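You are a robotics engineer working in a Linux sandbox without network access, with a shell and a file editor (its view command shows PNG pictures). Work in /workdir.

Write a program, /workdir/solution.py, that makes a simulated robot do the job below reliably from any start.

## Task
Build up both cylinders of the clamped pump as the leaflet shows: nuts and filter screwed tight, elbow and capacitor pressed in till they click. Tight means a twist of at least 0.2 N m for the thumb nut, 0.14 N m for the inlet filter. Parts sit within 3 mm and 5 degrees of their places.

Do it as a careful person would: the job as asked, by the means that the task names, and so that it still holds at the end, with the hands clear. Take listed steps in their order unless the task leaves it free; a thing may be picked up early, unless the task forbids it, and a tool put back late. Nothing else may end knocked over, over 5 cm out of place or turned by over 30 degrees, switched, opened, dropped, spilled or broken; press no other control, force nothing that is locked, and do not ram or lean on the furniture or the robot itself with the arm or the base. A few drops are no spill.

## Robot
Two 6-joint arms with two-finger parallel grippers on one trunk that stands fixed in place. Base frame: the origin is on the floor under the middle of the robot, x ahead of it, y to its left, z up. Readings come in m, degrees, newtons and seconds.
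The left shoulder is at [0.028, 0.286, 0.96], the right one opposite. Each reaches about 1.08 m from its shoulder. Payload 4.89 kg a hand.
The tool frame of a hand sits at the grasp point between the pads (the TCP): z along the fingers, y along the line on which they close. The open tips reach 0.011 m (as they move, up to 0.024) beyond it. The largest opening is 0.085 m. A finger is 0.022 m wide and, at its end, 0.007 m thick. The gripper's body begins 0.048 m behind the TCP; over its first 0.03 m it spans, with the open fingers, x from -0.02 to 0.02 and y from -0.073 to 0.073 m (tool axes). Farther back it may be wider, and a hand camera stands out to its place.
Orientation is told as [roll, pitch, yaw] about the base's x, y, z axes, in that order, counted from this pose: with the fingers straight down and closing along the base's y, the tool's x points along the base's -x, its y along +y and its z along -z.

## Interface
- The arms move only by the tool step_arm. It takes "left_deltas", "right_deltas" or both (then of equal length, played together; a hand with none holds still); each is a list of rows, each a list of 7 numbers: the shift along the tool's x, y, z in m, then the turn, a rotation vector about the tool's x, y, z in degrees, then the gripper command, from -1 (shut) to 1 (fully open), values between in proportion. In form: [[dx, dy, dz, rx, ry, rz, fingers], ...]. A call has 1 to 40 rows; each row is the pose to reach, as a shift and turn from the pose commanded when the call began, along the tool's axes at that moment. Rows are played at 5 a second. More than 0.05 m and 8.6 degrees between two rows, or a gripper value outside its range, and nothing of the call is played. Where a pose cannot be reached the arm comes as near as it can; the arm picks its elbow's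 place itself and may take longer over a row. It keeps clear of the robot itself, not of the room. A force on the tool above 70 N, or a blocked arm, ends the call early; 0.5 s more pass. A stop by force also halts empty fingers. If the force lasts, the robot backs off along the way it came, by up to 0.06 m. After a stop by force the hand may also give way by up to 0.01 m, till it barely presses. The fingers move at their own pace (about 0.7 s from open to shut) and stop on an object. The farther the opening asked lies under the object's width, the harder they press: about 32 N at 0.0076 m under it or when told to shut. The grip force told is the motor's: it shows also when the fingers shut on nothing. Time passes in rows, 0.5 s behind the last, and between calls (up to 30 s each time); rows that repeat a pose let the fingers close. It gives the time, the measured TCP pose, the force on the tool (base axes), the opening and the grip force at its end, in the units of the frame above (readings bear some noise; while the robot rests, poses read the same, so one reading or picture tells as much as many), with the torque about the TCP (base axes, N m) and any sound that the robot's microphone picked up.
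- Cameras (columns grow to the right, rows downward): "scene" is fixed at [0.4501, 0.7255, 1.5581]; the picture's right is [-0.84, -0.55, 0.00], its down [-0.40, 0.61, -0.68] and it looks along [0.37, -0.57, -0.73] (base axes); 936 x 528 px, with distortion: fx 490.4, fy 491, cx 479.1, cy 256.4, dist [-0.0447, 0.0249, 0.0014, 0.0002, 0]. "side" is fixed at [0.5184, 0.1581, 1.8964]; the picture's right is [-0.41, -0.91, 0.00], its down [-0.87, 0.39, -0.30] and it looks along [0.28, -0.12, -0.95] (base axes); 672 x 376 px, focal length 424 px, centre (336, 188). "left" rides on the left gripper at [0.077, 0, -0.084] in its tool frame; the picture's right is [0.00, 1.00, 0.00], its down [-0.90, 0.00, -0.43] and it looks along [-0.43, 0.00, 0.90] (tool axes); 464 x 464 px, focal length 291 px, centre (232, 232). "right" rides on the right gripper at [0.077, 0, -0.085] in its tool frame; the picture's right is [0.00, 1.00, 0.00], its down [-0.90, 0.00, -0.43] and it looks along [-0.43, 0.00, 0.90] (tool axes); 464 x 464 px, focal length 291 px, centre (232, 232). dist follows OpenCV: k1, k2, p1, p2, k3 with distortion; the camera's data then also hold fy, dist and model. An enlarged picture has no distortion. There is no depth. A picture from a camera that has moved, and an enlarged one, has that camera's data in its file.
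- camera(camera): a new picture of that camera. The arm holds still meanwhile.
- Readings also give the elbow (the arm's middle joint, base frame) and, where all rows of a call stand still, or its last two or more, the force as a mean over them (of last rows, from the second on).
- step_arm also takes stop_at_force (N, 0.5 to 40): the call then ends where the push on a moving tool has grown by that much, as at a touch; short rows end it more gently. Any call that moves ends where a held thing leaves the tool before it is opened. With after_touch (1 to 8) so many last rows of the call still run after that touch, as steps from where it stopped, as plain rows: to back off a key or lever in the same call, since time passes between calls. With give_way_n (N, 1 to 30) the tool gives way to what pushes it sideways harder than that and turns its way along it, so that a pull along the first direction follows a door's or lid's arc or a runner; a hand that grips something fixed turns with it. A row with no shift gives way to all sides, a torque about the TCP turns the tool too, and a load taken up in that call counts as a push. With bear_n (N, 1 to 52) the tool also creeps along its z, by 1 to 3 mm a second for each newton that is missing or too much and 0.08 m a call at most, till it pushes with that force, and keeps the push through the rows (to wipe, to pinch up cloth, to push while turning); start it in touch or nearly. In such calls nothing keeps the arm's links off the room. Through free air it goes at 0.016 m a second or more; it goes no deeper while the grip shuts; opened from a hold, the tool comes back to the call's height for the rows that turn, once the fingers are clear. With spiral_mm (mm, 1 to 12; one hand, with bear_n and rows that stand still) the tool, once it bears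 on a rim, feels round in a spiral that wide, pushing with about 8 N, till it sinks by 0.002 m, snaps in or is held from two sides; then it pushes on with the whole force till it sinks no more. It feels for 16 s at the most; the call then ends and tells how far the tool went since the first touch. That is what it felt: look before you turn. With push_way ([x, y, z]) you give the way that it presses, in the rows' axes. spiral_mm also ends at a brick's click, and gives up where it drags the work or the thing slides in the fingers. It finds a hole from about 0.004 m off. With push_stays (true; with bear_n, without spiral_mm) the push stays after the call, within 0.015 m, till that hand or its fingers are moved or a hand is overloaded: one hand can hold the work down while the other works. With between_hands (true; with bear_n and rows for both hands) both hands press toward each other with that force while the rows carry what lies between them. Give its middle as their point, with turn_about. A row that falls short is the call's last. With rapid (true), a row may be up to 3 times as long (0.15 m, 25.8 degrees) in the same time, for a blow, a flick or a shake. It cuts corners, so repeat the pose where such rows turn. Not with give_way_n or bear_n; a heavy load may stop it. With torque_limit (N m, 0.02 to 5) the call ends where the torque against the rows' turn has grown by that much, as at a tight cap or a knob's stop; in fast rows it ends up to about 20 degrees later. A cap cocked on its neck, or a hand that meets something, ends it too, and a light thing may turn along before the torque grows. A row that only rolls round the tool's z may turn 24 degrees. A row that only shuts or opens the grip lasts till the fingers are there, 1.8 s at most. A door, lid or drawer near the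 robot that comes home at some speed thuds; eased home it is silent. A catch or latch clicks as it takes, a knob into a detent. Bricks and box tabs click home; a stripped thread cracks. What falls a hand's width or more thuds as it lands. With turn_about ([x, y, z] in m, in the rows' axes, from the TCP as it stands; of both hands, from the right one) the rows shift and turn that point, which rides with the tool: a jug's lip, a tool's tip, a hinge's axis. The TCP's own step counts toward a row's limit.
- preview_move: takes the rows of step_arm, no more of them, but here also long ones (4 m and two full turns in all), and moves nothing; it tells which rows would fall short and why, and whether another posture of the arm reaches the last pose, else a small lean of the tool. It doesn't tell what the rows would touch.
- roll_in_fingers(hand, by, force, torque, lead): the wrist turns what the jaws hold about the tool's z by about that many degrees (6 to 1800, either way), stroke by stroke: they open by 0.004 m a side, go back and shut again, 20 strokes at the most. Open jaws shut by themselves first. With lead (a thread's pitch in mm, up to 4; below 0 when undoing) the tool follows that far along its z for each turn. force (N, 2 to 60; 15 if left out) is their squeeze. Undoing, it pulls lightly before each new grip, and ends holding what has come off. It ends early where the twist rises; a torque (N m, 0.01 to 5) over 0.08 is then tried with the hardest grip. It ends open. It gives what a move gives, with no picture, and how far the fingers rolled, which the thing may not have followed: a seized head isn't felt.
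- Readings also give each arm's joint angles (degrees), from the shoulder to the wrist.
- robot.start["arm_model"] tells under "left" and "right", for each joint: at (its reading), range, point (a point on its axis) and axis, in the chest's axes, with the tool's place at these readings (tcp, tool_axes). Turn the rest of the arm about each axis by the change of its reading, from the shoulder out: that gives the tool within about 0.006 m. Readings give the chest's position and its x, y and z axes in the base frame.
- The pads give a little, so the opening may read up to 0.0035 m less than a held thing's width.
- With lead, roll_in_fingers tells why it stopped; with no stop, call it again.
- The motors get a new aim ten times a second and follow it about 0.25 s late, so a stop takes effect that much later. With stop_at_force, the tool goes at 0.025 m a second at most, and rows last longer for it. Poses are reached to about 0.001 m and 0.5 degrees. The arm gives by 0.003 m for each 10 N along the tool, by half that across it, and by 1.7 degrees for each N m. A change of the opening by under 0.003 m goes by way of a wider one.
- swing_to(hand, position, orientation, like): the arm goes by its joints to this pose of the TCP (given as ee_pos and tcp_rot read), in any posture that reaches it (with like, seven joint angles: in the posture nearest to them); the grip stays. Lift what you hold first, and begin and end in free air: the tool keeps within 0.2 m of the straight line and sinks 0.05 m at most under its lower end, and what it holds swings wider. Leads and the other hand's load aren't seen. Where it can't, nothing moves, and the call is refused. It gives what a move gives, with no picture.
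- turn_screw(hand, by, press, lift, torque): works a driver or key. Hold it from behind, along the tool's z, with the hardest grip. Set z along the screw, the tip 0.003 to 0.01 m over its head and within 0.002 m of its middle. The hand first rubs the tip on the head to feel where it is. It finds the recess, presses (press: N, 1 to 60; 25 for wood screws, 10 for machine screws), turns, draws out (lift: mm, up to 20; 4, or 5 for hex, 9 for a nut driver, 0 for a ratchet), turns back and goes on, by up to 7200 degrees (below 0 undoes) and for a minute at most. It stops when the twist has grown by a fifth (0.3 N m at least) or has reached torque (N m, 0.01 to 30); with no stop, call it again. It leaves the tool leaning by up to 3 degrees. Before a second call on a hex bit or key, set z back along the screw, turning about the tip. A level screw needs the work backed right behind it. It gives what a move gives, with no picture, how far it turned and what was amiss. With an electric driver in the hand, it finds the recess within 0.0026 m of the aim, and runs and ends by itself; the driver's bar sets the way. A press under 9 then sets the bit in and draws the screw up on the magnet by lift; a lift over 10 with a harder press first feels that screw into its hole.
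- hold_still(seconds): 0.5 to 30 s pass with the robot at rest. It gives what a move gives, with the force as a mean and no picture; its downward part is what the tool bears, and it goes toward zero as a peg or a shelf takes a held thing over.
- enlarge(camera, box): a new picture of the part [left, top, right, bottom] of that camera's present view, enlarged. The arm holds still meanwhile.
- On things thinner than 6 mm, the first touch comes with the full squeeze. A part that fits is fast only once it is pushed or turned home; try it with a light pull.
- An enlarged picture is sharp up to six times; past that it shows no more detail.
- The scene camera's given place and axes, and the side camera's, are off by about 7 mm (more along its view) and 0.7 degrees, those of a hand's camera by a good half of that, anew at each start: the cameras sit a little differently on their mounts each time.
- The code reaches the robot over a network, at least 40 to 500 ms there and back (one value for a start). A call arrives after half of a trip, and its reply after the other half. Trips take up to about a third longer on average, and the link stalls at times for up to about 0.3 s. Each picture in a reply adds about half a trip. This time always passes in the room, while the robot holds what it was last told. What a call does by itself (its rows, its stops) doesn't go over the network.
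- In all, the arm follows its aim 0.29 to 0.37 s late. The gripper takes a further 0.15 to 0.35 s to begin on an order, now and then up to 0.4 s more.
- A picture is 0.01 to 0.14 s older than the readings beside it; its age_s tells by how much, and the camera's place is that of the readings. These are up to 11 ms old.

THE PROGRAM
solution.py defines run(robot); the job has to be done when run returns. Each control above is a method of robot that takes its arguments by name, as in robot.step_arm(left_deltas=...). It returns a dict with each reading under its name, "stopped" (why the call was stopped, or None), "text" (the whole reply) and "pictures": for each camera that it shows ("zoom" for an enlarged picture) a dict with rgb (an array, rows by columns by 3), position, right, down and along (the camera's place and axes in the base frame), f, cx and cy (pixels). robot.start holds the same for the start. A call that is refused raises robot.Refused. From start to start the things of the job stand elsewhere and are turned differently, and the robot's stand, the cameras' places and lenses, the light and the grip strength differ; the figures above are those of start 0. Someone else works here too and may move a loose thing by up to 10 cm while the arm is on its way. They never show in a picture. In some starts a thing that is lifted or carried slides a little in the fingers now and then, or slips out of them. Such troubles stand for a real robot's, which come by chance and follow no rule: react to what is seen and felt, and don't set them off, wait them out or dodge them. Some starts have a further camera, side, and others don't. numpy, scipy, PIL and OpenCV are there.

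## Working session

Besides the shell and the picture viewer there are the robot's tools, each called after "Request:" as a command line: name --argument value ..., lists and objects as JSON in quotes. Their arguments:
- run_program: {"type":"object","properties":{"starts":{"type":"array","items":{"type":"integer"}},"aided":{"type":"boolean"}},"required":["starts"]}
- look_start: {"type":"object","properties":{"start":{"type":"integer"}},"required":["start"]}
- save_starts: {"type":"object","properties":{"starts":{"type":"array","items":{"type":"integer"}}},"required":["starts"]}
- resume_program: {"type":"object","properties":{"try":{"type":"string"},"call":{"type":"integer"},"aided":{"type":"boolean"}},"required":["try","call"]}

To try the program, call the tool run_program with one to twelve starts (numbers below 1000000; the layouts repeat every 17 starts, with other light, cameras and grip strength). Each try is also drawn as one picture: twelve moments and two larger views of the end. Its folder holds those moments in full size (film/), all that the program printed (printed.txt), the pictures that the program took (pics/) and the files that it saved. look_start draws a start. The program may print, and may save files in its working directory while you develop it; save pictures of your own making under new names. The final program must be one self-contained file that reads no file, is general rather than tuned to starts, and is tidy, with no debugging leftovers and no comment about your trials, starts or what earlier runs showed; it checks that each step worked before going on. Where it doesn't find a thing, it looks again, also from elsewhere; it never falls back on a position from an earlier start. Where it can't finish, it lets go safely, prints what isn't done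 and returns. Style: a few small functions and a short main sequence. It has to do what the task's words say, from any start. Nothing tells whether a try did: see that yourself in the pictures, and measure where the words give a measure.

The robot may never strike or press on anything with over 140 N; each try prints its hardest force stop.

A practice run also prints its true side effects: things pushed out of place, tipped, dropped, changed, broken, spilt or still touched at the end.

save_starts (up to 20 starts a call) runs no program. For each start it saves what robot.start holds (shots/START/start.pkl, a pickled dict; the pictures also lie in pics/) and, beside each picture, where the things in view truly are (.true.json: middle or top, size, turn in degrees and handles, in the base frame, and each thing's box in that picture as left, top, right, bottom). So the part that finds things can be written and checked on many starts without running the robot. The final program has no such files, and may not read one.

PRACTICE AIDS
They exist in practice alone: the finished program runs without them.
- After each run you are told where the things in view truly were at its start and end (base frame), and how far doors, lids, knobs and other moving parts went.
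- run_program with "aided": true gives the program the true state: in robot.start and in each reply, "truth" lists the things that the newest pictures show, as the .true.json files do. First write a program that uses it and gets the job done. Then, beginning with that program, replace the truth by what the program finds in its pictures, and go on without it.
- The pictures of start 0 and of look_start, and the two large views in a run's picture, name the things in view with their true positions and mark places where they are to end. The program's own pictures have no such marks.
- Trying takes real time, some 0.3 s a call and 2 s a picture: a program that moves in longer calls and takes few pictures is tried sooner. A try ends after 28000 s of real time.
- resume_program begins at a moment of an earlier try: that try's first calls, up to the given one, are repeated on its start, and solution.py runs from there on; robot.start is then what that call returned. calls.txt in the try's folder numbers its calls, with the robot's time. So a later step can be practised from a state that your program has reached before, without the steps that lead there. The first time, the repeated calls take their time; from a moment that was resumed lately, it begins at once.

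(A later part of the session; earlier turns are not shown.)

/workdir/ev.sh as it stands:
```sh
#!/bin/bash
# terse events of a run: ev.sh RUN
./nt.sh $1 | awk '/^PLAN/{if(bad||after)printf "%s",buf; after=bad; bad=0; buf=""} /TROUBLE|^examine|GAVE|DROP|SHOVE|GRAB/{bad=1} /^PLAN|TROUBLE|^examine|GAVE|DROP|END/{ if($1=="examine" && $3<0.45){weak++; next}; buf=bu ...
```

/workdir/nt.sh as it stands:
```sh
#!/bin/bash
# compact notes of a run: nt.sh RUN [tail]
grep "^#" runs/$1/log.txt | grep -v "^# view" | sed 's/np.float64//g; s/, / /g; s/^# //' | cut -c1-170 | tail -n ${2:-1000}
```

```bash
cd /workdir; for s in 51 52 53 54; do echo == $s $(stat -c %y runs/031_start$s/log.txt | cut -c12-19); ./ev.sh 031_start$s | grep -vE 'examine [a-z ]+ 0\.[45]' | cut -c1-120 | uniq -w 38 -c | cut -c6- | head -60; done
```

```text
== 51 06:38:11
 1 PLAN sleeve left 1.0 seat lean 0 0 [0.717 0.278 0.72] tilt 0 0 117.4
 1 DROP sleeve 0.027 [-8.0 -27.0 239.0]
 1 TROUBLE the fingers have no hold on the sleeve
 1 (2 weak) examine sleeve 1.010 [0.600 0.136 0.745] tilt 90.000 low 0.0 TRUE [0 0 0] t90
 1 PLAN sleeve right 7.8 seat lean 27 68 [0.601 0.137 0.745] tilt 90 0 660.7
 1 TROUBLE the hand met something on its way to the sleeve
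 1 PLAN sleeve right 7.9 seat lean 27 68 [0.601 0.137 0.745] tilt 90 0 692.6
 1 PLAN reed left 0.3 seat lean 0 0 [0.875 0.313 0.741] tilt 0 0 886.1
 1 DROP reed 0.018 [5.0 82.0 226.0]
 1 TROUBLE the fingers have no hold on the reed
 1 examine reed 1.049 [0.8 0.049 0.885] tilt 0.0 low 0.165 TRUE [0 0 1] t180
 1 PLAN reed left 0.5 seat lean 7 8 [0.8 0.05 0.885] tilt 0 0 1003.5
 1 TROUBLE the hand met something on its way to the reed
 1 PLAN reed left 1.0 seat lean 8 8 [0.8 0.05 0.885] tilt 0 0 1030.4
 1 TROUBLE the hand met something on its way to the reed
 1 PLAN reed left 3.0 seat lean 22 23 [0.801 0.05 0.885] tilt 0 0 1046.0
 1 TROUBLE the hand met something on its way to the reed
 1 PLAN reed left 4.4 GRAB lean 15 15 [0.801 0.05 0.885] tilt 0 0 1063.2
 1 TROUBLE the hand met something on its way to the reed
 1 PLAN reed left 4.4 GRAB lean 0 0 [0.801 0.05 0.885] tilt 0 0 1081.7
 1 TROUBLE the hand met something on its way to the reed
 1 PLAN reed left 4.6 GRAB lean 0 0 [0.8 0.051 0.885] tilt 0 0 1099.2
 1 TROUBLE the hand met something on its way to the reed
 1 PLAN reed right 7.0 GRAB lean 15 15 [0.8 0.05 0.885] tilt 0 0 822.5
 1 TROUBLE the hand met something on its way to the reed
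 1 PLAN reed left 6.9 GRAB lean 30 30 [0.8 0.051 0.885] tilt 0 0 1127.1
 1 TROUBLE the hand met something on its way to the reed
 1 PLAN reed left 7.1 GRAB lean 0 0 [0.8 0.05 0.885] tilt 0 0 1166.6
 1 TROUBLE the hand met something on its way to the reed
 1 PLAN reed left 7.4 GRAB lean 15 15 [0.8 0.051 0.885] tilt 0 0 1185.7
 1 TROUBLE the hand met something on its way to the reed
 1 PLAN reed left 7.7 GRAB lean 0 0 [0.8 0.05 0.885] tilt 0 0 1204.6
 1 TROUBLE the hand met something on its way to the reed
 1 GAVE UP the reed did not go on
 1 PLAN reed right 9.7 GRAB lean 30 30 [0.799 0.05 0.885] tilt 0 0 1150.0
 1 TROUBLE the hand met something on its way to the reed
 1 PLAN reed left 9.9 GRAB lean 30 30 [0.8 0.05 0.885] tilt 0 0 1229.8
 1 TROUBLE the hand met something on its way to the reed
 1 PLAN reed right 10.0 GRAB lean 15 15 [0.8 0.05 0.885] tilt 0 0 1254.1
 1 TROUBLE the hand met something on its way to the reed
 1 PLAN reed left 10.2 GRAB lean 0 0 [0.8 0.05 0.885] tilt 0 0 1281.6
 1 TROUBLE the hand met something on its way to the reed
 1 PLAN reed left 10.4 GRAB lean 15 15 [0.8 0.051 0.885] tilt 0 0 1317.1
 1 TROUBLE the hand met something on its way to the reed
 1 PLAN reed left 10.7 GRAB lean 0 0 [0.8 0.05 0.885] tilt 0 0 1338.4
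 1 TROUBLE the hand met something on its way to the reed
 1 PLAN reed right 12.6 GRAB lean 30 30 [0.8 0.05 0.885] tilt 0 0 1302.8
 1 TROUBLE the hand met something on its way to the reed
 1 PLAN reed left 12.6 GRAB lean 30 30 [0.801 0.05 0.885] tilt 0 0 1364.9
 1 TROUBLE the hand met something on its way to the reed
 1 PLAN reed right 12.9 GRAB lean 15 15 [0.801 0.05 0.885] tilt 0 0 1388.7
 1 TROUBLE the hand met something on its way to the reed
 1 PLAN reed left 13.3 GRAB lean 15 15 [0.801 0.05 0.885] tilt 0 0 1415.5
 1 TROUBLE the hand met something on its way to the reed
 1 PLAN reed left 13.4 GRAB lean 0 0 [0.8 0.05 0.885] tilt 0 0 1457.2
 1 TROUBLE the hand met something on its way to the reed
 1 PLAN reed left 13.8 GRAB lean 0 0 [0.801 0.051 0.885] tilt 0 0 1478.1
 1 TROUBLE the hand met something on its way to the reed
 1 GAVE UP the reed did not go on
 1 PLAN keeper left 0.3 seat lean 0 0 [0.881 0.266 0.741] tilt 0 0 1500.0
== 52 06:25:26
 1 PLAN capacitor left 0.4 seat lean 8 8 [0.569 0.297 0.72] tilt 0 0 123.5
 1 DROP capacitor 0.083 [-155.0 -1.0 93.0]
 1 TROUBLE the fingers have no hold on the capacitor
 1 (1 weak) examine capacitor 0.808 [0.584 0.287 0.734] tilt 89.999 low 0.0 
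 1 PLAN capacitor left 13.4 seat lean 41 60 [0.584 0.288 0.735] tilt 90 0 187.3
 1 TROUBLE the hand met something on its way to the capacitor
 1 PLAN capacitor left 14.3 seat lean 54 38 [0.585 0.287 0.735] tilt 90 0 224.5
 1 PLAN plate left 0.4 seat lean 0 0 [0.647 0.641 0.72] tilt 0 0 370.8
 1 DROP lay plate (90 0 0)
 1 PLAN plate left 5.6 STOP lean 45 45 [0.677 0.089 0.72] tilt 0 90 414.9
 1 DROP lay plate (180 0 0)
 1 PLAN plate right 5.7 STOP lean 45 45 [0.717 0.014 0.763] tilt 90 180 70.5
 1 PLAN reed left 0.4 seat lean 0 0 [0.853 0.602 0.741] tilt 0 0 609.4
 1 DROP reed 0.057 [31.0 133.0 205.0]
 1 TROUBLE the fingers have no hold on the reed
 1 examine reed 0.914 [0.770 0.433 0.720] tilt 0.0 low 0.000 TRUE [0 0 0] t0
 1 PLAN reed left 0.5 seat lean 0 0 [0.839 0.009 0.741] tilt 0 0 650.9
 1 PLAN reed left 18.0 SHOVE lean 22 22 [0.77 0.434 0.721] tilt 0 0 713.7
 1 (1 weak) examine reed 1.005 [0.770 0.433 0.719] tilt 0.0 low 0.0 TRUE [0 0 1] t0
 1 PLAN reed left 18.1 SHOVE lean 22 22 [0.77 0.434 0.72] tilt 0 0 762.3
 1 (1 weak) examine reed 1.024 [0.770 0.434 0.719] tilt 0.0 low 0.0 TRUE [0 0 1] t0
 1 PLAN reed left 18.1 SHOVE lean 22 22 [0.77 0.434 0.72] tilt 0 0 829.4
 1 (1 weak) examine reed 0.962 [0.770 0.434 0.720] tilt 0.0 low 0.000 TRUE [-1 0 0] t0
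 1 PLAN reed left 18.0 SHOVE lean 22 22 [0.771 0.434 0.721] tilt 0 0 896.3
 1 (1 weak) examine reed 1.020 [0.770 0.433 0.719] tilt 0.0 low 0.0 TRUE [0 0 1] t0
 1 PLAN reed left 18.1 SHOVE lean 22 22 [0.77 0.434 0.72] tilt 0 0 959.0
 1 (1 weak) examine reed 1.024 [0.770 0.433 0.719] tilt 0.0 low 0.0 TRUE [-1 0 1] t0
 1 PLAN reed left 18.1 SHOVE lean 22 22 [0.771 0.434 0.72] tilt 0 0 1026.1
 1 (1 weak) examine reed 1.050 [0.770 0.434 0.720] tilt 0.0 low 0.000 TRUE [0 0 0] t0
 1 PLAN reed left 18.1 SHOVE lean 22 22 [0.77 0.434 0.72] tilt 0 0 1094.5
 1 (1 weak) examine reed 1.028 [0.770 0.433 0.719] tilt 0.0 low 0.0 TRUE [0 0 1] t0
 1 PLAN reed left 18.1 SHOVE lean 22 22 [0.77 0.434 0.72] tilt 0 0 1165.4
 1 (1 weak) examine reed 1.051 [0.770 0.434 0.720] tilt 0.0 low 0.000 TRUE [0 0 0] t0
 1 PLAN reed left 18.1 SHOVE lean 22 22 [0.77 0.434 0.72] tilt 0 0 1234.2
 1 (1 weak) examine reed 0.984 [0.770 0.433 0.719] tilt 0.0 low 0.0 TRUE [-1 0 1] t0
 1 PLAN reed left 18.1 SHOVE lean 22 22 [0.771 0.434 0.72] tilt 0 0 1299.4
 1 (1 weak) examine reed 1.042 [0.770 0.433 0.720] tilt 0.0 low 0.000 TRUE [0 0 0] t0
 1 PLAN reed left 18.0 SHOVE lean 22 22 [0.77 0.434 0.72] tilt 0 0 1366.8
 1 (1 weak) examine reed 0.915 [0.770 0.434 0.719] tilt 0.0 low 0.0 TRUE [-1 0 1] t0
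 1 PLAN reed left 18.1 SHOVE lean 22 22 [0.771 0.434 0.72] tilt 0 0 1435.7
 1 (1 weak) examine reed 1.046 [0.770 0.433 0.720] tilt 0.0 low 0.001 TRUE [0 0 0] t0
 1 GAVE UP the reed did not go on
 1 PLAN keeper left 0.3 seat lean 0 0 [0.853 0.555 0.741] tilt 0 0 1495.4
 1 DROP keeper 0.067 [37.0 128.0 206.0]
 1 TROUBLE the fingers have no hold on the keeper
 1 examine keeper 0.79 [0.739 0.569 0.719] tilt 0.0 low -0.0 TRUE [0 0 0] t180
 2 PLAN keeper left 0.3 seat lean 0 0 [0.739 0.569 0.72] tilt 0 0 1710.1
 1 DROP keeper 0.006 [9.0 -82.0 233.0]
 1 TROUBLE the fingers have no hold on the keeper
 1 examine keeper 0.929 [0.746 0.221 0.887] tilt 0.0 low 0.167 TRUE [0 -1 -2] t0
 1 PLAN keeper left 0.2 seat lean 0 0 [0.747 0.222 0.887] tilt 0 0 1886.3
 1 TROUBLE the hand met something on its way to the keeper
 1 PLAN keeper left 0.6 seat lean 15 15 [0.747 0.221 0.887] tilt 0 0 1922.6
 1 TROUBLE the hand met something on its way to the keeper
 1 PLAN keeper left 2.2 seat lean 15 15 [0.747 0.221 0.887] tilt 0 0 1932.7
 1 TROUBLE the fingers have no hold on the keeper
 1 examine keeper 0.926 [0.747 0.225 0.886] tilt 0.0 low 0.166 TRUE [0 0 -1] t0
 1 PLAN keeper left 0.6 GRAB lean 0 0 [0.747 0.225 0.887] tilt 0 0 1952.3
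 1 TROUBLE the hand met something on its way to the keeper
 1 PLAN keeper left 1.2 GRAB lean 15 15 [0.746 0.225 0.887] tilt 0 0 1996.7
== 53 06:43:54
 1 PLAN capacitor right 0.7 seat lean 8 7 [0.746 -0.61 0.72] tilt 0 0 129.6
 1 DROP capacitor 0.062 [-65.0 -80.0 253.0]
 1 TROUBLE the fingers have no hold on the capacitor
 1 (6 weak) examine capacitor 0.691 [0.574 -0.397 0.735] tilt 89.999 low 0.0 
 1 PLAN capacitor right 6.1 seat lean 33 60 [0.575 -0.398 0.735] tilt 90 0 290.2
 1 PLAN sleeve right 0.6 seat lean 0 0 [0.754 -0.007 0.72] tilt 0 0 349.0
 1 DROP lay sleeve (90 0 0)
 1 PLAN sleeve right 5.4 STOP lean 45 45 [0.67 -0.449 0.72] tilt 0 90 410.7
 1 TROUBLE the sleeve is no longer under the hand
 1 examine sleeve 0.932 [0.616 -0.410 0.720] tilt 0.0 low 0.000 TRUE [0 0 0] t0
 1 PLAN sleeve right 0.6 seat lean 0 0 [0.616 -0.411 0.72] tilt 0 0 448.0
 1 PLAN plate right 0.3 seat lean 0 0 [0.637 -0.035 0.72] tilt 0 0 498.7
 1 DROP plate 0.024 [-28.0 94.0 234.0]
 1 TROUBLE the fingers have no hold on the plate
 1 examine plate 0.799 [0.707 0.081 0.743] tilt 162.912 low 0.000 TRUE [0 0 0] t163
 1 PLAN plate right 0.6 seat lean 0 0 [0.658 -0.579 0.72] tilt 0 0 778.5
 1 TROUBLE the right arm did not arrive (stopped in row 10 (right hand): the held thing left the tool; the commanded pose i
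 1 (2 weak) GAVE UP the plate was not found
 1 END 3 1906.8 3022.2
== 54 06:00:02
 1 PLAN plate left 1.3 seat lean 8 8 [0.815 0.451 0.72] tilt 0 0 110.2
 1 TROUBLE the plate is no longer under the hand
 1 examine plate 0.877 [0.856 0.521 0.720] tilt 0.000 low -0.0 TRUE [0 0 0] t0
 1 PLAN plate left 1.0 seat lean 7 8 [0.856 0.522 0.72] tilt 0 0 351.8
 1 PLAN keeper right 0.4 seat lean 0 0 [0.874 -0.29 0.741] tilt 0 0 490.2
 1 DROP keeper 0.024 [10.0 27.0 226.0]
 1 TROUBLE the fingers have no hold on the keeper
 1 (2 weak) examine keeper 0.868 [1.030 -0.017 0.730] tilt 78.313 low -0.0 TRUE [0 0 -5] t90
 1 PLAN keeper left 0.3 seat lean 0 0 [0.858 0.178 0.741] tilt 0 0 920.3
 1 GAVE UP no keeper can be got at
 1 PLAN gasket left 0.4 seat lean 0 0 [0.849 0.298 0.741] tilt 0 0 966.9
 1 PLAN nut left 0.7 seat lean 0 0 [0.649 0.047 0.72] tilt 0 0 1146.9
 1 DROP nut 0.000 [16.0 66.0 240.0]
 1 TROUBLE the fingers have no hold on the nut
 1 (3 weak) examine nut 0.955 [0.807 0.016 0.910] tilt 0.0 low 0.190 TRUE [0 0 -1] t2
 1 PLAN nut left 0.4 seat lean 0 0 [0.807 0.016 0.911] tilt 0 0 1325.9
 1 DROP lay elbow (0 90 0)
 1 PLAN elbow right 6.7 STOP lean 45 45 [0.623 -0.3 0.72] tilt 0 90 1205.3
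 1 DROP lay elbow (180 0 0)
 1 PLAN elbow right 6.1 STOP lean 45 45 [0.653 -0.606 0.728] tilt 90 180 1589.3
 1 PLAN filter left 0.2 seat lean 0 0 [0.746 0.186 0.72] tilt 0 0 1759.0
 1 DROP filter 0.069 [-21.0 148.0 255.0]
 1 TROUBLE the fingers have no hold on the filter
 1 examine filter 0.875 [0.776 0.070 0.730] tilt 0.000 low 0.01 
 1 PLAN filter left 8.9 STOP lean 23 22 [0.776 0.071 0.73] tilt 0 0 1802.6
```

```bash
cd /workdir; ./ev.sh 031_start51 | grep -vE 'examine [a-z ]+ 0\.[45]' | cut -c1-120 | tail -14; for s in 55 58 61 67; do echo == $s $(stat -c %y runs/031_start$s/log.txt | cut -c12-19) $(grep -c '^# examine' runs/031_start$s/log.txt); ./ev.sh 031_start$s | grep -vE 'examine [a-z ]+ 0\.[45]' | cut -c1-120 | head -50; done; ./ev.sh 031_start52 | grep -vE 'examine [a-z ]+ 0\.[45]' | cut -c1-120 | tail -14
```

```text
DROP inlet head 0.007 [-7.0 84.0 236.0]
TROUBLE the fingers have no hold on the inlet head
examine inlet head 0.260 [0.810 0.121 0.757] tilt 95.648 low 0.006 TRUE [-14 277 4] t91
examine inlet head 0.256 [0.821 0.062 0.763] tilt 91.018 low 0.004 TRUE [-38 324 -3] t91
examine inlet head 0.287 [0.789 -0.055 0.976] tilt 89.999 low 0.213 TRUE [-30 -381 -244] t0
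examine inlet head 0.364 [0.758 0.007 0.857] tilt 90.0 low 0.094 TRUE [26 377 -98] t91
examine inlet head 0.345 [0.795 0.103 0.790] tilt 121.493 low 0.024 TRUE [4 272 -24] t91
examine inlet head 0.372 [0.811 0.097 0.779] tilt 119.999 low 0.011 TRUE [-14 277 -13] t91
examine inlet head 0.278 [0.737 -0.056 0.816] tilt 119.999 low 0.047 TRUE [32 -398 -77] t0
examine inlet head 0.293 [0.823 -0.010 0.757] tilt 60.000 low 0.0 TRUE [-38 396 -4] t91
examine inlet head 0.359 [0.752 0.032 0.764] tilt 90.0 low -0.0 TRUE [54 345 -4] t91
examine inlet head 0.668 [0.854 0.004 0.748] tilt 89.999 low -0.0 TRUE [-45 382 12] t91
GAVE UP no inlet head can be got at
END 11 3068.5 2241.8
== 55 07:38:40 108
PLAN capacitor right 0.5 seat lean 7 7 [0.632 -0.16 0.72] tilt 0 0 126.8
TROUBLE the capacitor did not come up with the hand
examine capacitor 0.716 [0.627 -0.173 0.735] tilt 90.000 low -0.0 
examine capacitor 0.788 [0.627 -0.173 0.735] tilt 90.000 low -0.0 
PLAN capacitor right 5.6 seat lean 45 45 [0.628 -0.174 0.735] tilt 90 0 180.0
PLAN sleeve right 0.6 seat lean 0 0 [0.631 0.078 0.72] tilt 0 0 235.8
TROUBLE the sleeve is no longer under the hand
examine sleeve 0.619 [0.633 0.141 0.72] tilt 0.000 low 0.0 TRUE [0 0 0] t0
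examine sleeve 1.096 [0.633 0.141 0.72] tilt 0.0 low 0.0 TRUE [0 0 0] t0
PLAN sleeve right 0.6 seat lean 0 0 [0.633 0.142 0.72] tilt 0 0 268.4
PLAN plate right 0.4 seat lean 0 0 [0.716 0.172 0.72] tilt 0 0 348.4
DROP plate 0.047 [-26.0 117.0 233.0]
TROUBLE the fingers have no hold on the plate
(5 weak) examine plate 0.811 [0.762 0.213 0.738] tilt 160.471 low -0.000 TRUE [0 0 1] t160
PLAN plate right 0.7 seat lean 0 0 [0.66 -0.349 0.72] tilt 0 0 590.1
PLAN plate right 20.5 STOP lean 42 52 [0.762 0.214 0.738] tilt 160 90 642.3
TROUBLE the plate lies askew in the fingers
examine plate 0.717 [0.781 0.225 0.739] tilt 160.336 low 0.000 TRUE [0 0 0] t160
examine plate 0.740 [0.782 0.225 0.739] tilt 159.937 low 0.000 TRUE [0 0 -1] t160
PLAN plate left 20.9 STOP lean 48 45 [0.782 0.226 0.74] tilt 160 90 107.8
PLAN outlet head right 1.1 seat lean 0 0 [0.679 -0.489 0.72] tilt 0 0 1017.8
TROUBLE the fingers have no hold on the outlet head
examine outlet head 0.881 [0.672 -0.491 0.72] tilt 0.000 low -0.0 TRUE [0 0 0] t0
PLAN outlet head right 1.1 seat lean 0 0 [0.672 -0.491 0.72] tilt 0 0 1140.7
TROUBLE the right arm did not arrive (stopped in row 20 (right hand): the held thing left the tool; the commanded pose i
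examine outlet head 0.950 [0.719 -0.333 0.72] tilt 0.000 low -0.0 TRUE [0 0 0] t0
PLAN outlet head right 0.8 seat lean 0 0 [0.719 -0.333 0.72] tilt 0 0 1193.2
PLAN nut left 0.7 seat lean 0 0 [0.641 -0.01 0.72] tilt 0 0 1104.7
DROP nut 0.055 [-40.0 55.0 238.0]
TROUBLE the fingers have no hold on the nut
(3 weak) examine nut 0.989 [0.752 0.004 0.912] tilt 14.576 low 0.190 TRUE [0 1 0] t15
PLAN nut left 0.7 seat lean 15 0 [0.753 0.005 0.912] tilt 15 0 1409.6
PLAN elbow right 1.2 seat lean 7 7 [0.917 -0.091 0.72] tilt 0 0 1290.0
DROP elbow 0.044 [50.0 -62.0 250.0]
TROUBLE the fingers have no hold on the elbow
(48 weak) GAVE UP the elbow was not found
DROP lay filter (90 0 0)
PLAN filter left 6.1 STOP lean 45 45 [0.919 0.028 0.72] tilt 0 90 3133.5
PLAN filter left 0.5 seat lean 0 0 [0.683 0.525 0.72] tilt 0 0 4172.0
TROUBLE the filter did not come up with the hand
(36 weak) GAVE UP the filter was not found
END 19 4558.6 5097.9
== 58 05:49:37 7
PLAN plate left 0.5 seat lean 0 0 [0.723 -0.137 0.72] tilt 0 0 310.0
DROP lay plate (90 0 0)
PLAN plate left 5.3 STOP lean 45 45 [0.672 0.558 0.72] tilt 0 90 354.0
DROP lay plate (180 0 0)
PLAN plate left 7.7 STOP lean 38 52 [0.744 0.677 0.763] tilt 90 180 394.5
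PLAN gasket right 0.9 seat lean 8 8 [0.854 -0.264 0.741] tilt 0 0 702.2
DROP gasket 0.063 [11.0 -143.0 226.0]
TROUBLE the fingers have no hold on the gasket
(1 weak) examine gasket 0.978 [0.821 -0.038 0.728] tilt 10.705 low -0.0 TRUE [0 0 0] t10
PLAN gasket right 0.8 seat lean 6 8 [0.822 -0.038 0.728] tilt 11 0 848.6
PLAN nut left 0.4 seat lean 0 0 [0.616 0.237 0.72] tilt 0 0 1012.3
DROP nut 0.026 [-4.0 71.0 240.0]
TROUBLE the fingers have no hold on the nut
(4 weak) examine nut 0.932 [0.788 0.218 0.912] tilt 21.212 low 0.189 TRUE [0 0 0] t23
PLAN nut left 1.7 seat lean 21 0 [0.788 0.218 0.912] tilt 21 0 1145.1
DROP lay elbow (0 -90 0)
PLAN elbow left 6.6 STOP lean 45 45 [0.631 0.077 0.72] tilt 0 90 1360.2
PLAN elbow left 6.7 seat lean 45 45 [0.753 0.575 0.728] tilt 90 0 1405.5
DROP lay filter (90 0 0)
PLAN filter left 5.6 STOP lean 45 45 [0.951 0.243 0.72] tilt 0 90 1456.3
DROP lay filter (180 0 0)
PLAN filter left 6.6 STOP lean 33 60 [0.813 0.68 0.736] tilt 90 180 1504.1
== 61 05:49:14 45
PLAN sleeve right 0.6 seat lean 0 0 [0.638 -0.294 0.72] tilt 0 0 226.9
DROP sleeve 0.082 [-65.0 -140.0 229.0]
TROUBLE the fingers have no hold on the sleeve
(15 weak) GAVE UP the sleeve was not found
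END 2 977.0 1249.4
== 67 07:11:00 38
PLAN plate right 0.4 seat lean 0 0 [0.657 -0.679 0.72] tilt 0 0 410.9
DROP plate 0.019 [-2.0 -84.0 236.0]
TROUBLE the fingers have no hold on the plate
examine plate 0.735 [0.707 -0.438 0.738] tilt 160.819 low 0.000 TRUE [0 0 0] t160
PLAN plate right 20.9 STOP lean 35 60 [0.708 -0.439 0.739] tilt 161 90 690.0
PLAN keeper right 0.6 seat lean 8 8 [0.854 0.064 0.741] tilt 0 0 922.1
DROP keeper 0.033 [10.0 -30.0 231.0]
TROUBLE the fingers have no hold on the keeper
(2 weak) examine keeper 0.876 [0.809 -0.226 0.728] tilt 30.0 low 0.0 TRUE [0 0 0] t28
PLAN keeper right 10.7 seat lean 22 8 [0.81 -0.226 0.728] tilt 30 0 1044.3
PLAN outlet head right 0.5 seat lean 0 0 [0.647 -0.511 0.72] tilt 0 0 1294.0
DROP outlet head 0.010 [-6.0 -82.0 236.0]
TROUBLE the fingers have no hold on the outlet head
examine outlet head 0.275 [0.757 -0.302 0.749] tilt 96.120 low -0.001 TRUE [-93 -78 -13] t172
examine outlet head 0.760 [0.662 -0.391 0.747] tilt 171.439 low -0.000 TRUE [0 0 0] t172
PLAN outlet head right 18.7 STOP lean 44 38 [0.662 -0.392 0.748] tilt 171 90 1465.4
PLAN outlet head right 5.6 seat lean 45 45 [0.576 -0.561 0.763] tilt 90 0 1512.2
TROUBLE the outlet head is not where it was
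examine outlet head 0.692 [0.577 -0.560 0.763] tilt 89.999 low 0.0 TRUE [0 0 0] t90
examine outlet head 0.747 [0.577 -0.561 0.763] tilt 89.999 low 0.0 TRUE [0 0 0] t90
PLAN outlet head right 6.0 seat lean 52 38 [0.577 -0.561 0.763] tilt 90 0 1551.9
PLAN nut right 0.5 seat lean 0 0 [0.565 -0.24 0.72] tilt 0 0 1609.2
DROP lay elbow (0 90 0)
PLAN elbow right 1.3 seat lean 8 8 [0.837 -0.188 0.72] tilt 0 0 1811.5
PLAN pipe right 0.7 seat lean 0 0 [0.931 -0.264 0.72] tilt 0 0 2007.0
DROP pipe 0.018 [35.0 -11.0 299.0]
TROUBLE the fingers have no hold on the pipe
(21 weak) examine pipe 0.838 [0.948 -0.138 0.728] tilt 94.000 low -0.0 TRUE [0 0 0] t94
PLAN pipe right 13.5 seat lean 4 90 [0.949 -0.139 0.728] tilt 94 0 2972.9
END 19 104.5 3063.4
examine gasket 0.909 [0.751 0.157 0.731] tilt 0.000 low 0.011 TRUE [0 0 0] t1
PLAN gasket left 19.3 SHOVE lean 22 22 [0.752 0.158 0.731] tilt 0 0 2882.0
examine gasket 0.624 [0.750 0.155 0.731] tilt 0.000 low 0.011 TRUE [0 0 0] t1
examine gasket 0.908 [0.750 0.155 0.731] tilt 0.000 low 0.011 TRUE [0 0 -1] t1
PLAN gasket left 19.1 SHOVE lean 22 22 [0.751 0.156 0.732] tilt 0 0 2936.7
examine gasket 0.618 [0.75 0.154 0.729] tilt 0.000 low 0.01 TRUE [0 0 1] t1
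examine gasket 0.991 [0.749 0.153 0.731] tilt 0.000 low 0.011 TRUE [0 0 -1] t1
PLAN gasket left 18.9 SHOVE lean 22 22 [0.75 0.154 0.732] tilt 0 0 2998.8
examine gasket 0.610 [0.749 0.153 0.732] tilt 0.000 low 0.012 TRUE [1 0 -1] t1
examine gasket 0.952 [0.749 0.153 0.731] tilt 0.000 low 0.011 TRUE [0 1 -1] t1
PLAN gasket left 18.9 SHOVE lean 22 22 [0.75 0.153 0.732] tilt 0 0 3060.4
examine gasket 0.913 [0.749 0.152 0.730] tilt 0.000 low 0.011 TRUE [-1 0 0] t1
GAVE UP the gasket did not go on
END 19 3144.0 2786.9
```

```bash
cd /workdir && wc -l src/*.py && cat build.sh && ls runs | tail -30
```

```text
   85 src/a_head.py
  246 src/b_shapes.py
  148 src/c_vision.py
  194 src/d_arm.py
  231 src/e_bench.py
  191 src/f_survey.py
  291 src/g_plan.py
  339 src/h_hands.py
   30 src/x_run.py
   58 src/z_dev.py
 1813 total
#!/bin/bash
# usage: [X=experiment.py] build.sh [run step [until]]
cd /workdir
R=None; [ -n "$1" ] && [ "$1" != - ] && R="'$(ls /workdir/runs/$1/state_$(printf %02d $2)_*.pkl)'"
( cat src/[a-w]_*.py src/z_dev.py; echo "RESUME, UNTIL = $R, ${3:-None}"; cat src/x_run.py $X ) > solution.py
python -c "import ast;ast.parse(open('solution.py').read())" && wc -l solution.py && echo $R
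025_start4
026_start10
026_start11
026_start6
026_start7
027_start17
027_start22
027_start29
027_start33
028_start22
029_start25
029_start26
029_start30
029_start31
030_start39
030_start40
030_start42
030_start43
030_start46
030_start47
030_start48
030_start49
031_start51
031_start52
031_start53
031_start54
031_start55
031_start58
031_start61
031_start67
```

```bash
cd /workdir && cat src/a_head.py src/b_shapes.py
```

```text
"""Builds up both cylinders of the clamped pump, in the order of the leaflet.

Poses are 4x4 matrices and lengths are metres, but the drawings of the parts are in mm.
A part's frame has its origin under its middle, z up, and x along the line on which it is gripped.
The pump's frame lies on the bench under its middle, with x to its back and y to its left.
"""
import re
from contextlib import suppress
from dataclasses import dataclass, replace
from functools import lru_cache
from itertools import chain, product

import cv2
import numpy as np
from scipy import fft, ndimage
from scipy.optimize import least_squares
from scipy.spatial import ConvexHull, cKDTree
from scipy.spatial.distance import cdist
from scipy.spatial.transform import Rotation

MM = 0.001
UP = np.array([0.0, 0.0, 1.0])
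DOWN = np.diag([-1.0, 1.0, -1.0, 1.0])       # the tool with its fingers straight down


# ---------------------------------------------------------------- poses

def pose(place=(0, 0, 0), turn=(0, 0, 0)):
    """A pose from a place and a rotation vector in degrees."""
    matrix = np.eye(4)
    matrix[:3, :3] = Rotation.from_rotvec(turn, degrees=True).as_matrix()
    matrix[:3, 3] = place
    return matrix


def spun(yaw):
    return pose(turn=(0, 0, yaw))


def raised(frame, height):
    return pose(UP * height) @ frame


def turned(frame, yaw):
    """The pose, turned about the vertical through its origin."""
    return pose(frame[:3, 3]) @ spun(yaw) @ pose(-frame[:3, 3]) @ frame


def between(a, b):
    """The shift and the rotation vector (degrees) that lead from pose a to b, in a's axes."""
    step = np.linalg.solve(a, b)
    return np.r_[step[:3, 3], Rotation.from_matrix(step[:3, :3]).as_rotvec(degrees=True)]


def carry(frame, points):
    return np.asarray(points) @ frame[:3, :3].T + frame[:3, 3]


def unit(vectors):
    return vectors / (np.linalg.norm(vectors, axis=-1, keepdims=True) + 1e-12)


def yaw_of(frame):
    return np.degrees(np.arctan2(frame[1, 0], frame[0, 0]))


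def tilt_of(frame):
    return np.degrees(np.arccos(np.clip(frame[2, 2], -1, 1)))


def wrapped(angle):
    return (angle + 180) % 360 - 180


def close_to(a, b, shift, turn):
    """Whether two poses differ by less than this many mm and degrees."""
    change = between(a, b)
    return np.linalg.norm(change[:3]) < shift * MM and np.linalg.norm(change[3:]) < turn


def apart(a, b):
    """The level distance of two poses."""
    return np.linalg.norm(a[:2, 3] - b[:2, 3])


# ---------------------------------------------------------------- what the things look like

# A tint weighs red, green and blue so that the inside of an edge comes out higher than the outside.
LIGHT, DARK = (0.33, 0.34, 0.33), (-0.33, -0.34, -0.33)
RED, BLUE, BRASS, COPPER = (1, -1, 0), (-1, 0, 1), (0.7, 0.3, -1), (1, -1.3, 0)
NOT_GREEN = (0.75, -1.5, 0.75)
ANY = None      # any change of colour counts


@dataclass
class Edge:
    """A visible edge: points with outward normals. With a wall under it, it shows the wall's foot
    on the near side; the wall of a hole (below 0) shows its foot on the far side."""
    points: np.ndarray
    normals: np.ndarray
    tint: tuple
    wall: float = 0.0

    def seen_from(self, eye):
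        """Its points as they show from there, and the directions across them and the line of sight."""
        sight = self.points - eye
        wall_shows = self.wall * np.sum(sight * self.normals, axis=1) < 0
        across = unit(np.cross(np.cross(UP, self.normals), sight))
        across *= np.sign(np.sum(across * self.normals, axis=1, keepdims=True))
        return self.points - np.outer(wall_shows, abs(self.wall) * UP), across


@dataclass(eq=False)
class Silhouette:
    """The silhouette of a body made of convex pieces, each given by its corners."""
    pieces: list
    tint: tuple

    def seen_from(self, eye):
        return self.contour(*np.round(eye / 0.004) * 0.004)

    @lru_cache(maxsize=500)
    def contour(self, *eye):
        ahead = unit(self.pieces[0].mean(axis=0) - eye)
        right = unit(np.cross(ahead, (0.36, 0.48, 0.8)))
        axes = np.c_[right, np.cross(ahead, right)]

        def flat(points):
            return (points - eye) @ axes / ((points - eye) @ ahead)[:, None]

        hulls, found = [ConvexHull(flat(piece)) for piece in self.pieces], []
        count = (40 + 16 * len(hulls)) / sum(hull.area for hull in hulls)
        for piece, hull in zip(self.pieces, hulls):
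            order = np.r_[hull.vertices, hull.vertices[0]]
            run = np.r_[0, np.cumsum(np.linalg.norm(np.diff(hull.points[order], axis=0), axis=1))]
            marks = np.arange(0.5 / count, run[-1], 1 / count)
            points = np.stack([np.interp(marks, run, axis) for axis in piece[order].T], axis=1)
            across = unit(np.cross(np.diff(piece[order], axis=0)[np.searchsorted(run, marks) - 1], points - eye))
            outside = np.ones(len(points), bool)
            for other in hulls:
                if other is not hull:
                    outside &= (flat(points + MM * across) @ other.equations[:, :2].T + other.equations[:, 2]).max(axis=1) > 0
            found.append((points[outside], across[outside]))
        return tuple(map(np.vstack, zip(*found)))


def ring(radius, z, tint, at=((0, 0),), **more):
    angles = np.linspace(0, 2 * np.pi, int(np.clip(4 * radius, 16, 64)), endpoint=False)
    normals = np.c_[np.cos(angles), np.sin(angles), 0 * angles]
    points = np.vstack([normals * radius + (x, y, z) for x, y in at])
    return Edge(points * MM, np.tile(normals, (len(at), 1)), tint, **more)


def oblong(width, length, corner, z, tint, **more):
    """The outline of a rectangle with round corners."""
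    core = np.array([width / 2 - corner, length / 2 - corner, 0])
    points, normals = [], []
    for quarter in range(4):
        arc = np.radians(90 * quarter + np.array([0, 22.5, 45, 67.5, 90]))
        arc = np.c_[np.cos(arc), np.sin(arc), 0 * arc]
        start = core * np.sign(arc[2])
        end = core * np.sign(np.cross(UP, arc[2]))
        count = int(np.ceil(64 * np.linalg.norm(end - start) / (2 * width + 2 * length)))
        side = [start + (end - start) * (k + 0.5) / count + corner * arc[4] for k in range(count)]
        bend = arc[1:4] if corner > 2 else arc[:0]
        points += list(start + corner * bend) + side
        normals += list(bend) + [arc[4]] * count
    return Edge((np.array(points) + z * UP) * MM, np.array(normals), tint, **more)


def drum(radius, low, high, at=(0, 0)):
    return np.vstack([ring(radius, z, ANY, at=(at,)).points for z in (low, high)])


def tube(radius, start, end, z):
    """A drum that lies along y."""
    return drum(radius, start, end, at=(0, z))[:, (0, 2, 1)]


def slab(width, length, corner, low, high):
    return np.vstack([oblong(width, length, corner, z, ANY).points for z in (low, high)])


def stud_holes(z):
    return ring(3.35, z, DARK, at=((0, 34), (0, -34)))


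def pipe_pieces():
    hoops = [carry(pose(np.array([0, 39.2, 21.8]) * MM, (-bend, 0, 0)), tube(5.65, 0, 0, 12.3)) for bend in np.linspace(0, 90, 5)]
    leg = [drum(*sizes, at=(0, 51.5)) for sizes in ((5.65, 13, 21.8), (7.1, 10, 13), (4.5, 0.4, 10))]
    end = [np.vstack(pair) for pair in zip(hoops, hoops[1:])] + leg
    return [tube(5.65, -39.2, 39.2, 34.1)] + end + [piece * (1, -1, 1) for piece in end]


@dataclass
class Grip:
    """Where fingers close on a part: its width there, and how high over its foot the tips stay (mm).
    `turn` takes the line of closing from the part's x to another way."""
    width: float
    tips: float
    y: float = 0.0
    turn: tuple = (0, 0, 0)
    cost: float = 0.0


@dataclass
class Kind:
    count: int
    size: tuple             # mm
    turns: int              # the turn after which it looks the same, 0 if it is round
    body: list              # its convex pieces
    grips: list
    top: list               # the edges that show from above,
    side: list = ()         # those that show from elsewhere,
    above: list = ()        # and besides them from a little above
    below: list = ()        # or from below
    lies: list = ()         # the turns from upright in which it may come to rest
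    perch: float = 0.0      # how high over the bench it waits, in mm
    bar: float = 0.0        # how high the round bar lies about which it can roll in the fingers, in mm

    @property
    def thin(self):
        return self.size[2] < 3


UPRIGHT, OVER = (0, 0, 0), (180, 0, 0)
SIDE, OTHER_SIDE, EDGE, OTHER_EDGE = (90, 0, 0), (-90, 0, 0), (0, 90, 0), (0, -90, 0)
CAN = np.vstack([drum(15, 1, 53.5), drum(13.5, 0, 55)])
SLEEVE = [drum(25, 0, 34)]
PLATE = [slab(56, 86, 14, 0, 10), slab(5, 10, 1, 10, 19)]
REED = [slab(14, 40, 6.9, 0, 1)]
KEEPER = [slab(14, 32, 4.5, 0, 6)]
HEAD = [slab(56, 86, 14, 0, 22), drum(9.5, 22, 26, at=(-14, 0))]
NUT = [drum(12.4, 3.3, 11.7), drum(7, 0, 3)]
ELBOW = [np.vstack([slab(15.7, 15.7, 2.1, 10.3, 29.5), slab(12, 12, 2.1, 9.3, 30.7)]), drum(4.5, 0, 10), tube(6.8, 20.8, 22.7, 23)]
FILTER = [np.vstack([drum(16, 21, 44), drum(15, 20, 47)]), drum(7.6, 8, 20), drum(4.5, 0, 8)]
PIPE = pipe_pieces()
COLLAR = Silhouette(ELBOW[2:], BLUE)
REED_SLOT = oblong(6, 11, 0.5, 1, ANY, wall=-MM)
PISTON_EDGES = [ring(3.8, 0, DARK), ring(21, -1, BRASS, wall=4 * MM), ring(18.6, -0.5, BLUE)]


def head_kind(boss):
    return Kind(1, (56, 86, 26), 360, HEAD, [Grip(56, 5)],
                top=[oblong(56, 86, 14, 22, NOT_GREEN, wall=22 * MM), ring(9.5, 26, boss, at=((-14, 0),), wall=4 * MM),
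                     ring(5.4, 22, DARK, at=((14, 0),)), stud_holes(22)],
                side=[Silhouette(HEAD, ANY)], above=[Silhouette(HEAD[1:], boss)],
                below=[oblong(38, 48, 4, 0, DARK), stud_holes(0)], lies=[OVER, SIDE, OTHER_SIDE])


KINDS = {
    "capacitor": Kind(
        1, (30, 30, 62), 0, [CAN], [Grip(30, 26), Grip(30, 38, cost=0.7)],
        top=[ring(13, 54.6, DARK), ring(15, 53.5, LIGHT)],
        side=[Silhouette([CAN], ANY), Silhouette([drum(15, 31, 47)], BLUE)], lies=[SIDE]),
    "sleeve": Kind(
        2, (50, 50, 34), 0, SLEEVE, [Grip(50, 8), Grip(50, 19, cost=0.7)],
        top=[ring(24.8, 33.7, (1.1, -1.2, 1.1)), ring(22, 33, DARK)], side=[Silhouette(SLEEVE, ANY)], lies=[SIDE]),
    "plate": Kind(
        2, (56, 86, 10), 180, PLATE, [Grip(56, 2.5)],
        top=[oblong(55.6, 85.6, 14, 10, LIGHT), stud_holes(10),
             ring(3.6, 10.4, DARK, at=((12.5, 0), (-12.5, 0), (0, 13.5), (0, -13.5)))],
        side=[Silhouette(PLATE, ANY)], below=[oblong(55.6, 85.6, 14, 0, LIGHT), stud_holes(0)], lies=[OVER, SIDE]),
    "reed": Kind(
        2, (14, 40, 1), 180, REED, [Grip(14, -3.5)],
        top=[oblong(14, 40, 6.9, 1, BLUE, wall=MM), REED_SLOT], side=[Silhouette(REED, BLUE), REED_SLOT], perch=21),
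    "keeper": Kind(
        2, (14, 32, 7), 180, KEEPER, [Grip(14, 1), Grip(32, 1, turn=(0, 0, 90), cost=3)],
        top=[oblong(13.6, 31, 4.5, 5.5, BRASS), oblong(6.2, 11.2, 0.5, 6.5, BLUE)],
        side=[Silhouette(KEEPER, BRASS)], lies=[EDGE], perch=21),
    "gasket": Kind(
        2, (56, 86, 2), 180, [slab(56, 86, 14, 0, 2)], [Grip(56, -4.5)],
        top=[oblong(56, 86, 14, 2, RED, wall=2 * MM), oblong(38, 48, 5, 2, (-1, 1, 0), wall=-2 * MM)], perch=21),
    "inlet head": head_kind(BLUE),
    "outlet head": head_kind(RED),
    "nut": Kind(
        4, (25, 25, 12), 0, NUT, [Grip(25, 3.5)],
        top=[ring(12.2, 11.8, BRASS), ring(3.3, 12, DARK)],
        side=[Silhouette(NUT, BRASS)], below=[ring(3.3, 0, DARK)], lies=[OVER, SIDE]),
    "elbow": Kind(
        1, (16, 46, 31), 360, ELBOW,
        [Grip(16, 13), Grip(16, 19, cost=0.5), Grip(28, 12.5, y=6, turn=(0, 0, 90), cost=1)],
        top=[oblong(15.7, 15.7, 1, 29, BRASS), COLLAR],
        side=[Silhouette(ELBOW[:2], BRASS), COLLAR], lies=[EDGE, OTHER_EDGE, SIDE, OVER]),
    "filter": Kind(
        1, (32, 32, 47), 0, FILTER, [Grip(32, 23)],
        top=[ring(11, 47.3, BRASS), ring(16, 44, DARK, wall=24 * MM)],
        side=[Silhouette(FILTER[:1], ANY), Silhouette(FILTER[1:], BRASS)], lies=[SIDE, OVER]),
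    "pipe": Kind(
        1, (12, 118, 40), 180, PIPE,
        [Grip(11.5, 28.1, turn=(0, roll, 0), cost=min(abs(roll) / 10, 2)) for roll in range(-90, 91, 10)],
        top=[Silhouette(PIPE, COPPER)], lies=[(0, 94, 0)], bar=34.1),
}


@dataclass
class Seat:
    """Where a part belongs on the pump (mm and degrees), how high over that it first meets
    something on its way down, and how it is made fast."""
    name: str
    x: float
    y: float
    z: float
    yaw: float
    entry: float
    click: bool = False
    twist: float = 0.0
    pitch: float = 0.0

    @property
    def frame(self):
        return pose(np.array([self.x, self.y, self.z]) * MM) @ spun(self.yaw)


LEFT, RIGHT = 65.5, -65.5
LEAFLET = [
    Seat("capacitor", -68, 0, 55, 0, 18, click=True),
    *(Seat("sleeve", 0, y, 122, 0, 29) for y in (LEFT, RIGHT)),
    *(Seat("plate", 0, y, 156, 90, 41) for y in (LEFT, RIGHT)),
    *(Seat("reed", 0, y, 166, 90, 9) for y in (LEFT, RIGHT)),
    *(Seat("keeper", 0, y, 167, 90, 8) for y in (LEFT, RIGHT)),
    *(Seat("gasket", 0, y, 166, 90, 31) for y in (LEFT, RIGHT)),
    Seat("inlet head", 0, LEFT, 168, -90, 29),
    Seat("outlet head", 0, RIGHT, 168, 90, 29),
    *(Seat("nut", x, y, 190, 0, 7, twist=0.2, pitch=1) for y in (LEFT, RIGHT) for x in (34, -34)),
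    Seat("elbow", 0, RIGHT - 14, 185, 180, 9, click=True),
    Seat("filter", 0, LEFT + 14, 185, 0, 9, twist=0.14, pitch=1.5),
    Seat("pipe", 0, 0, 180, 0, 10),
]
```

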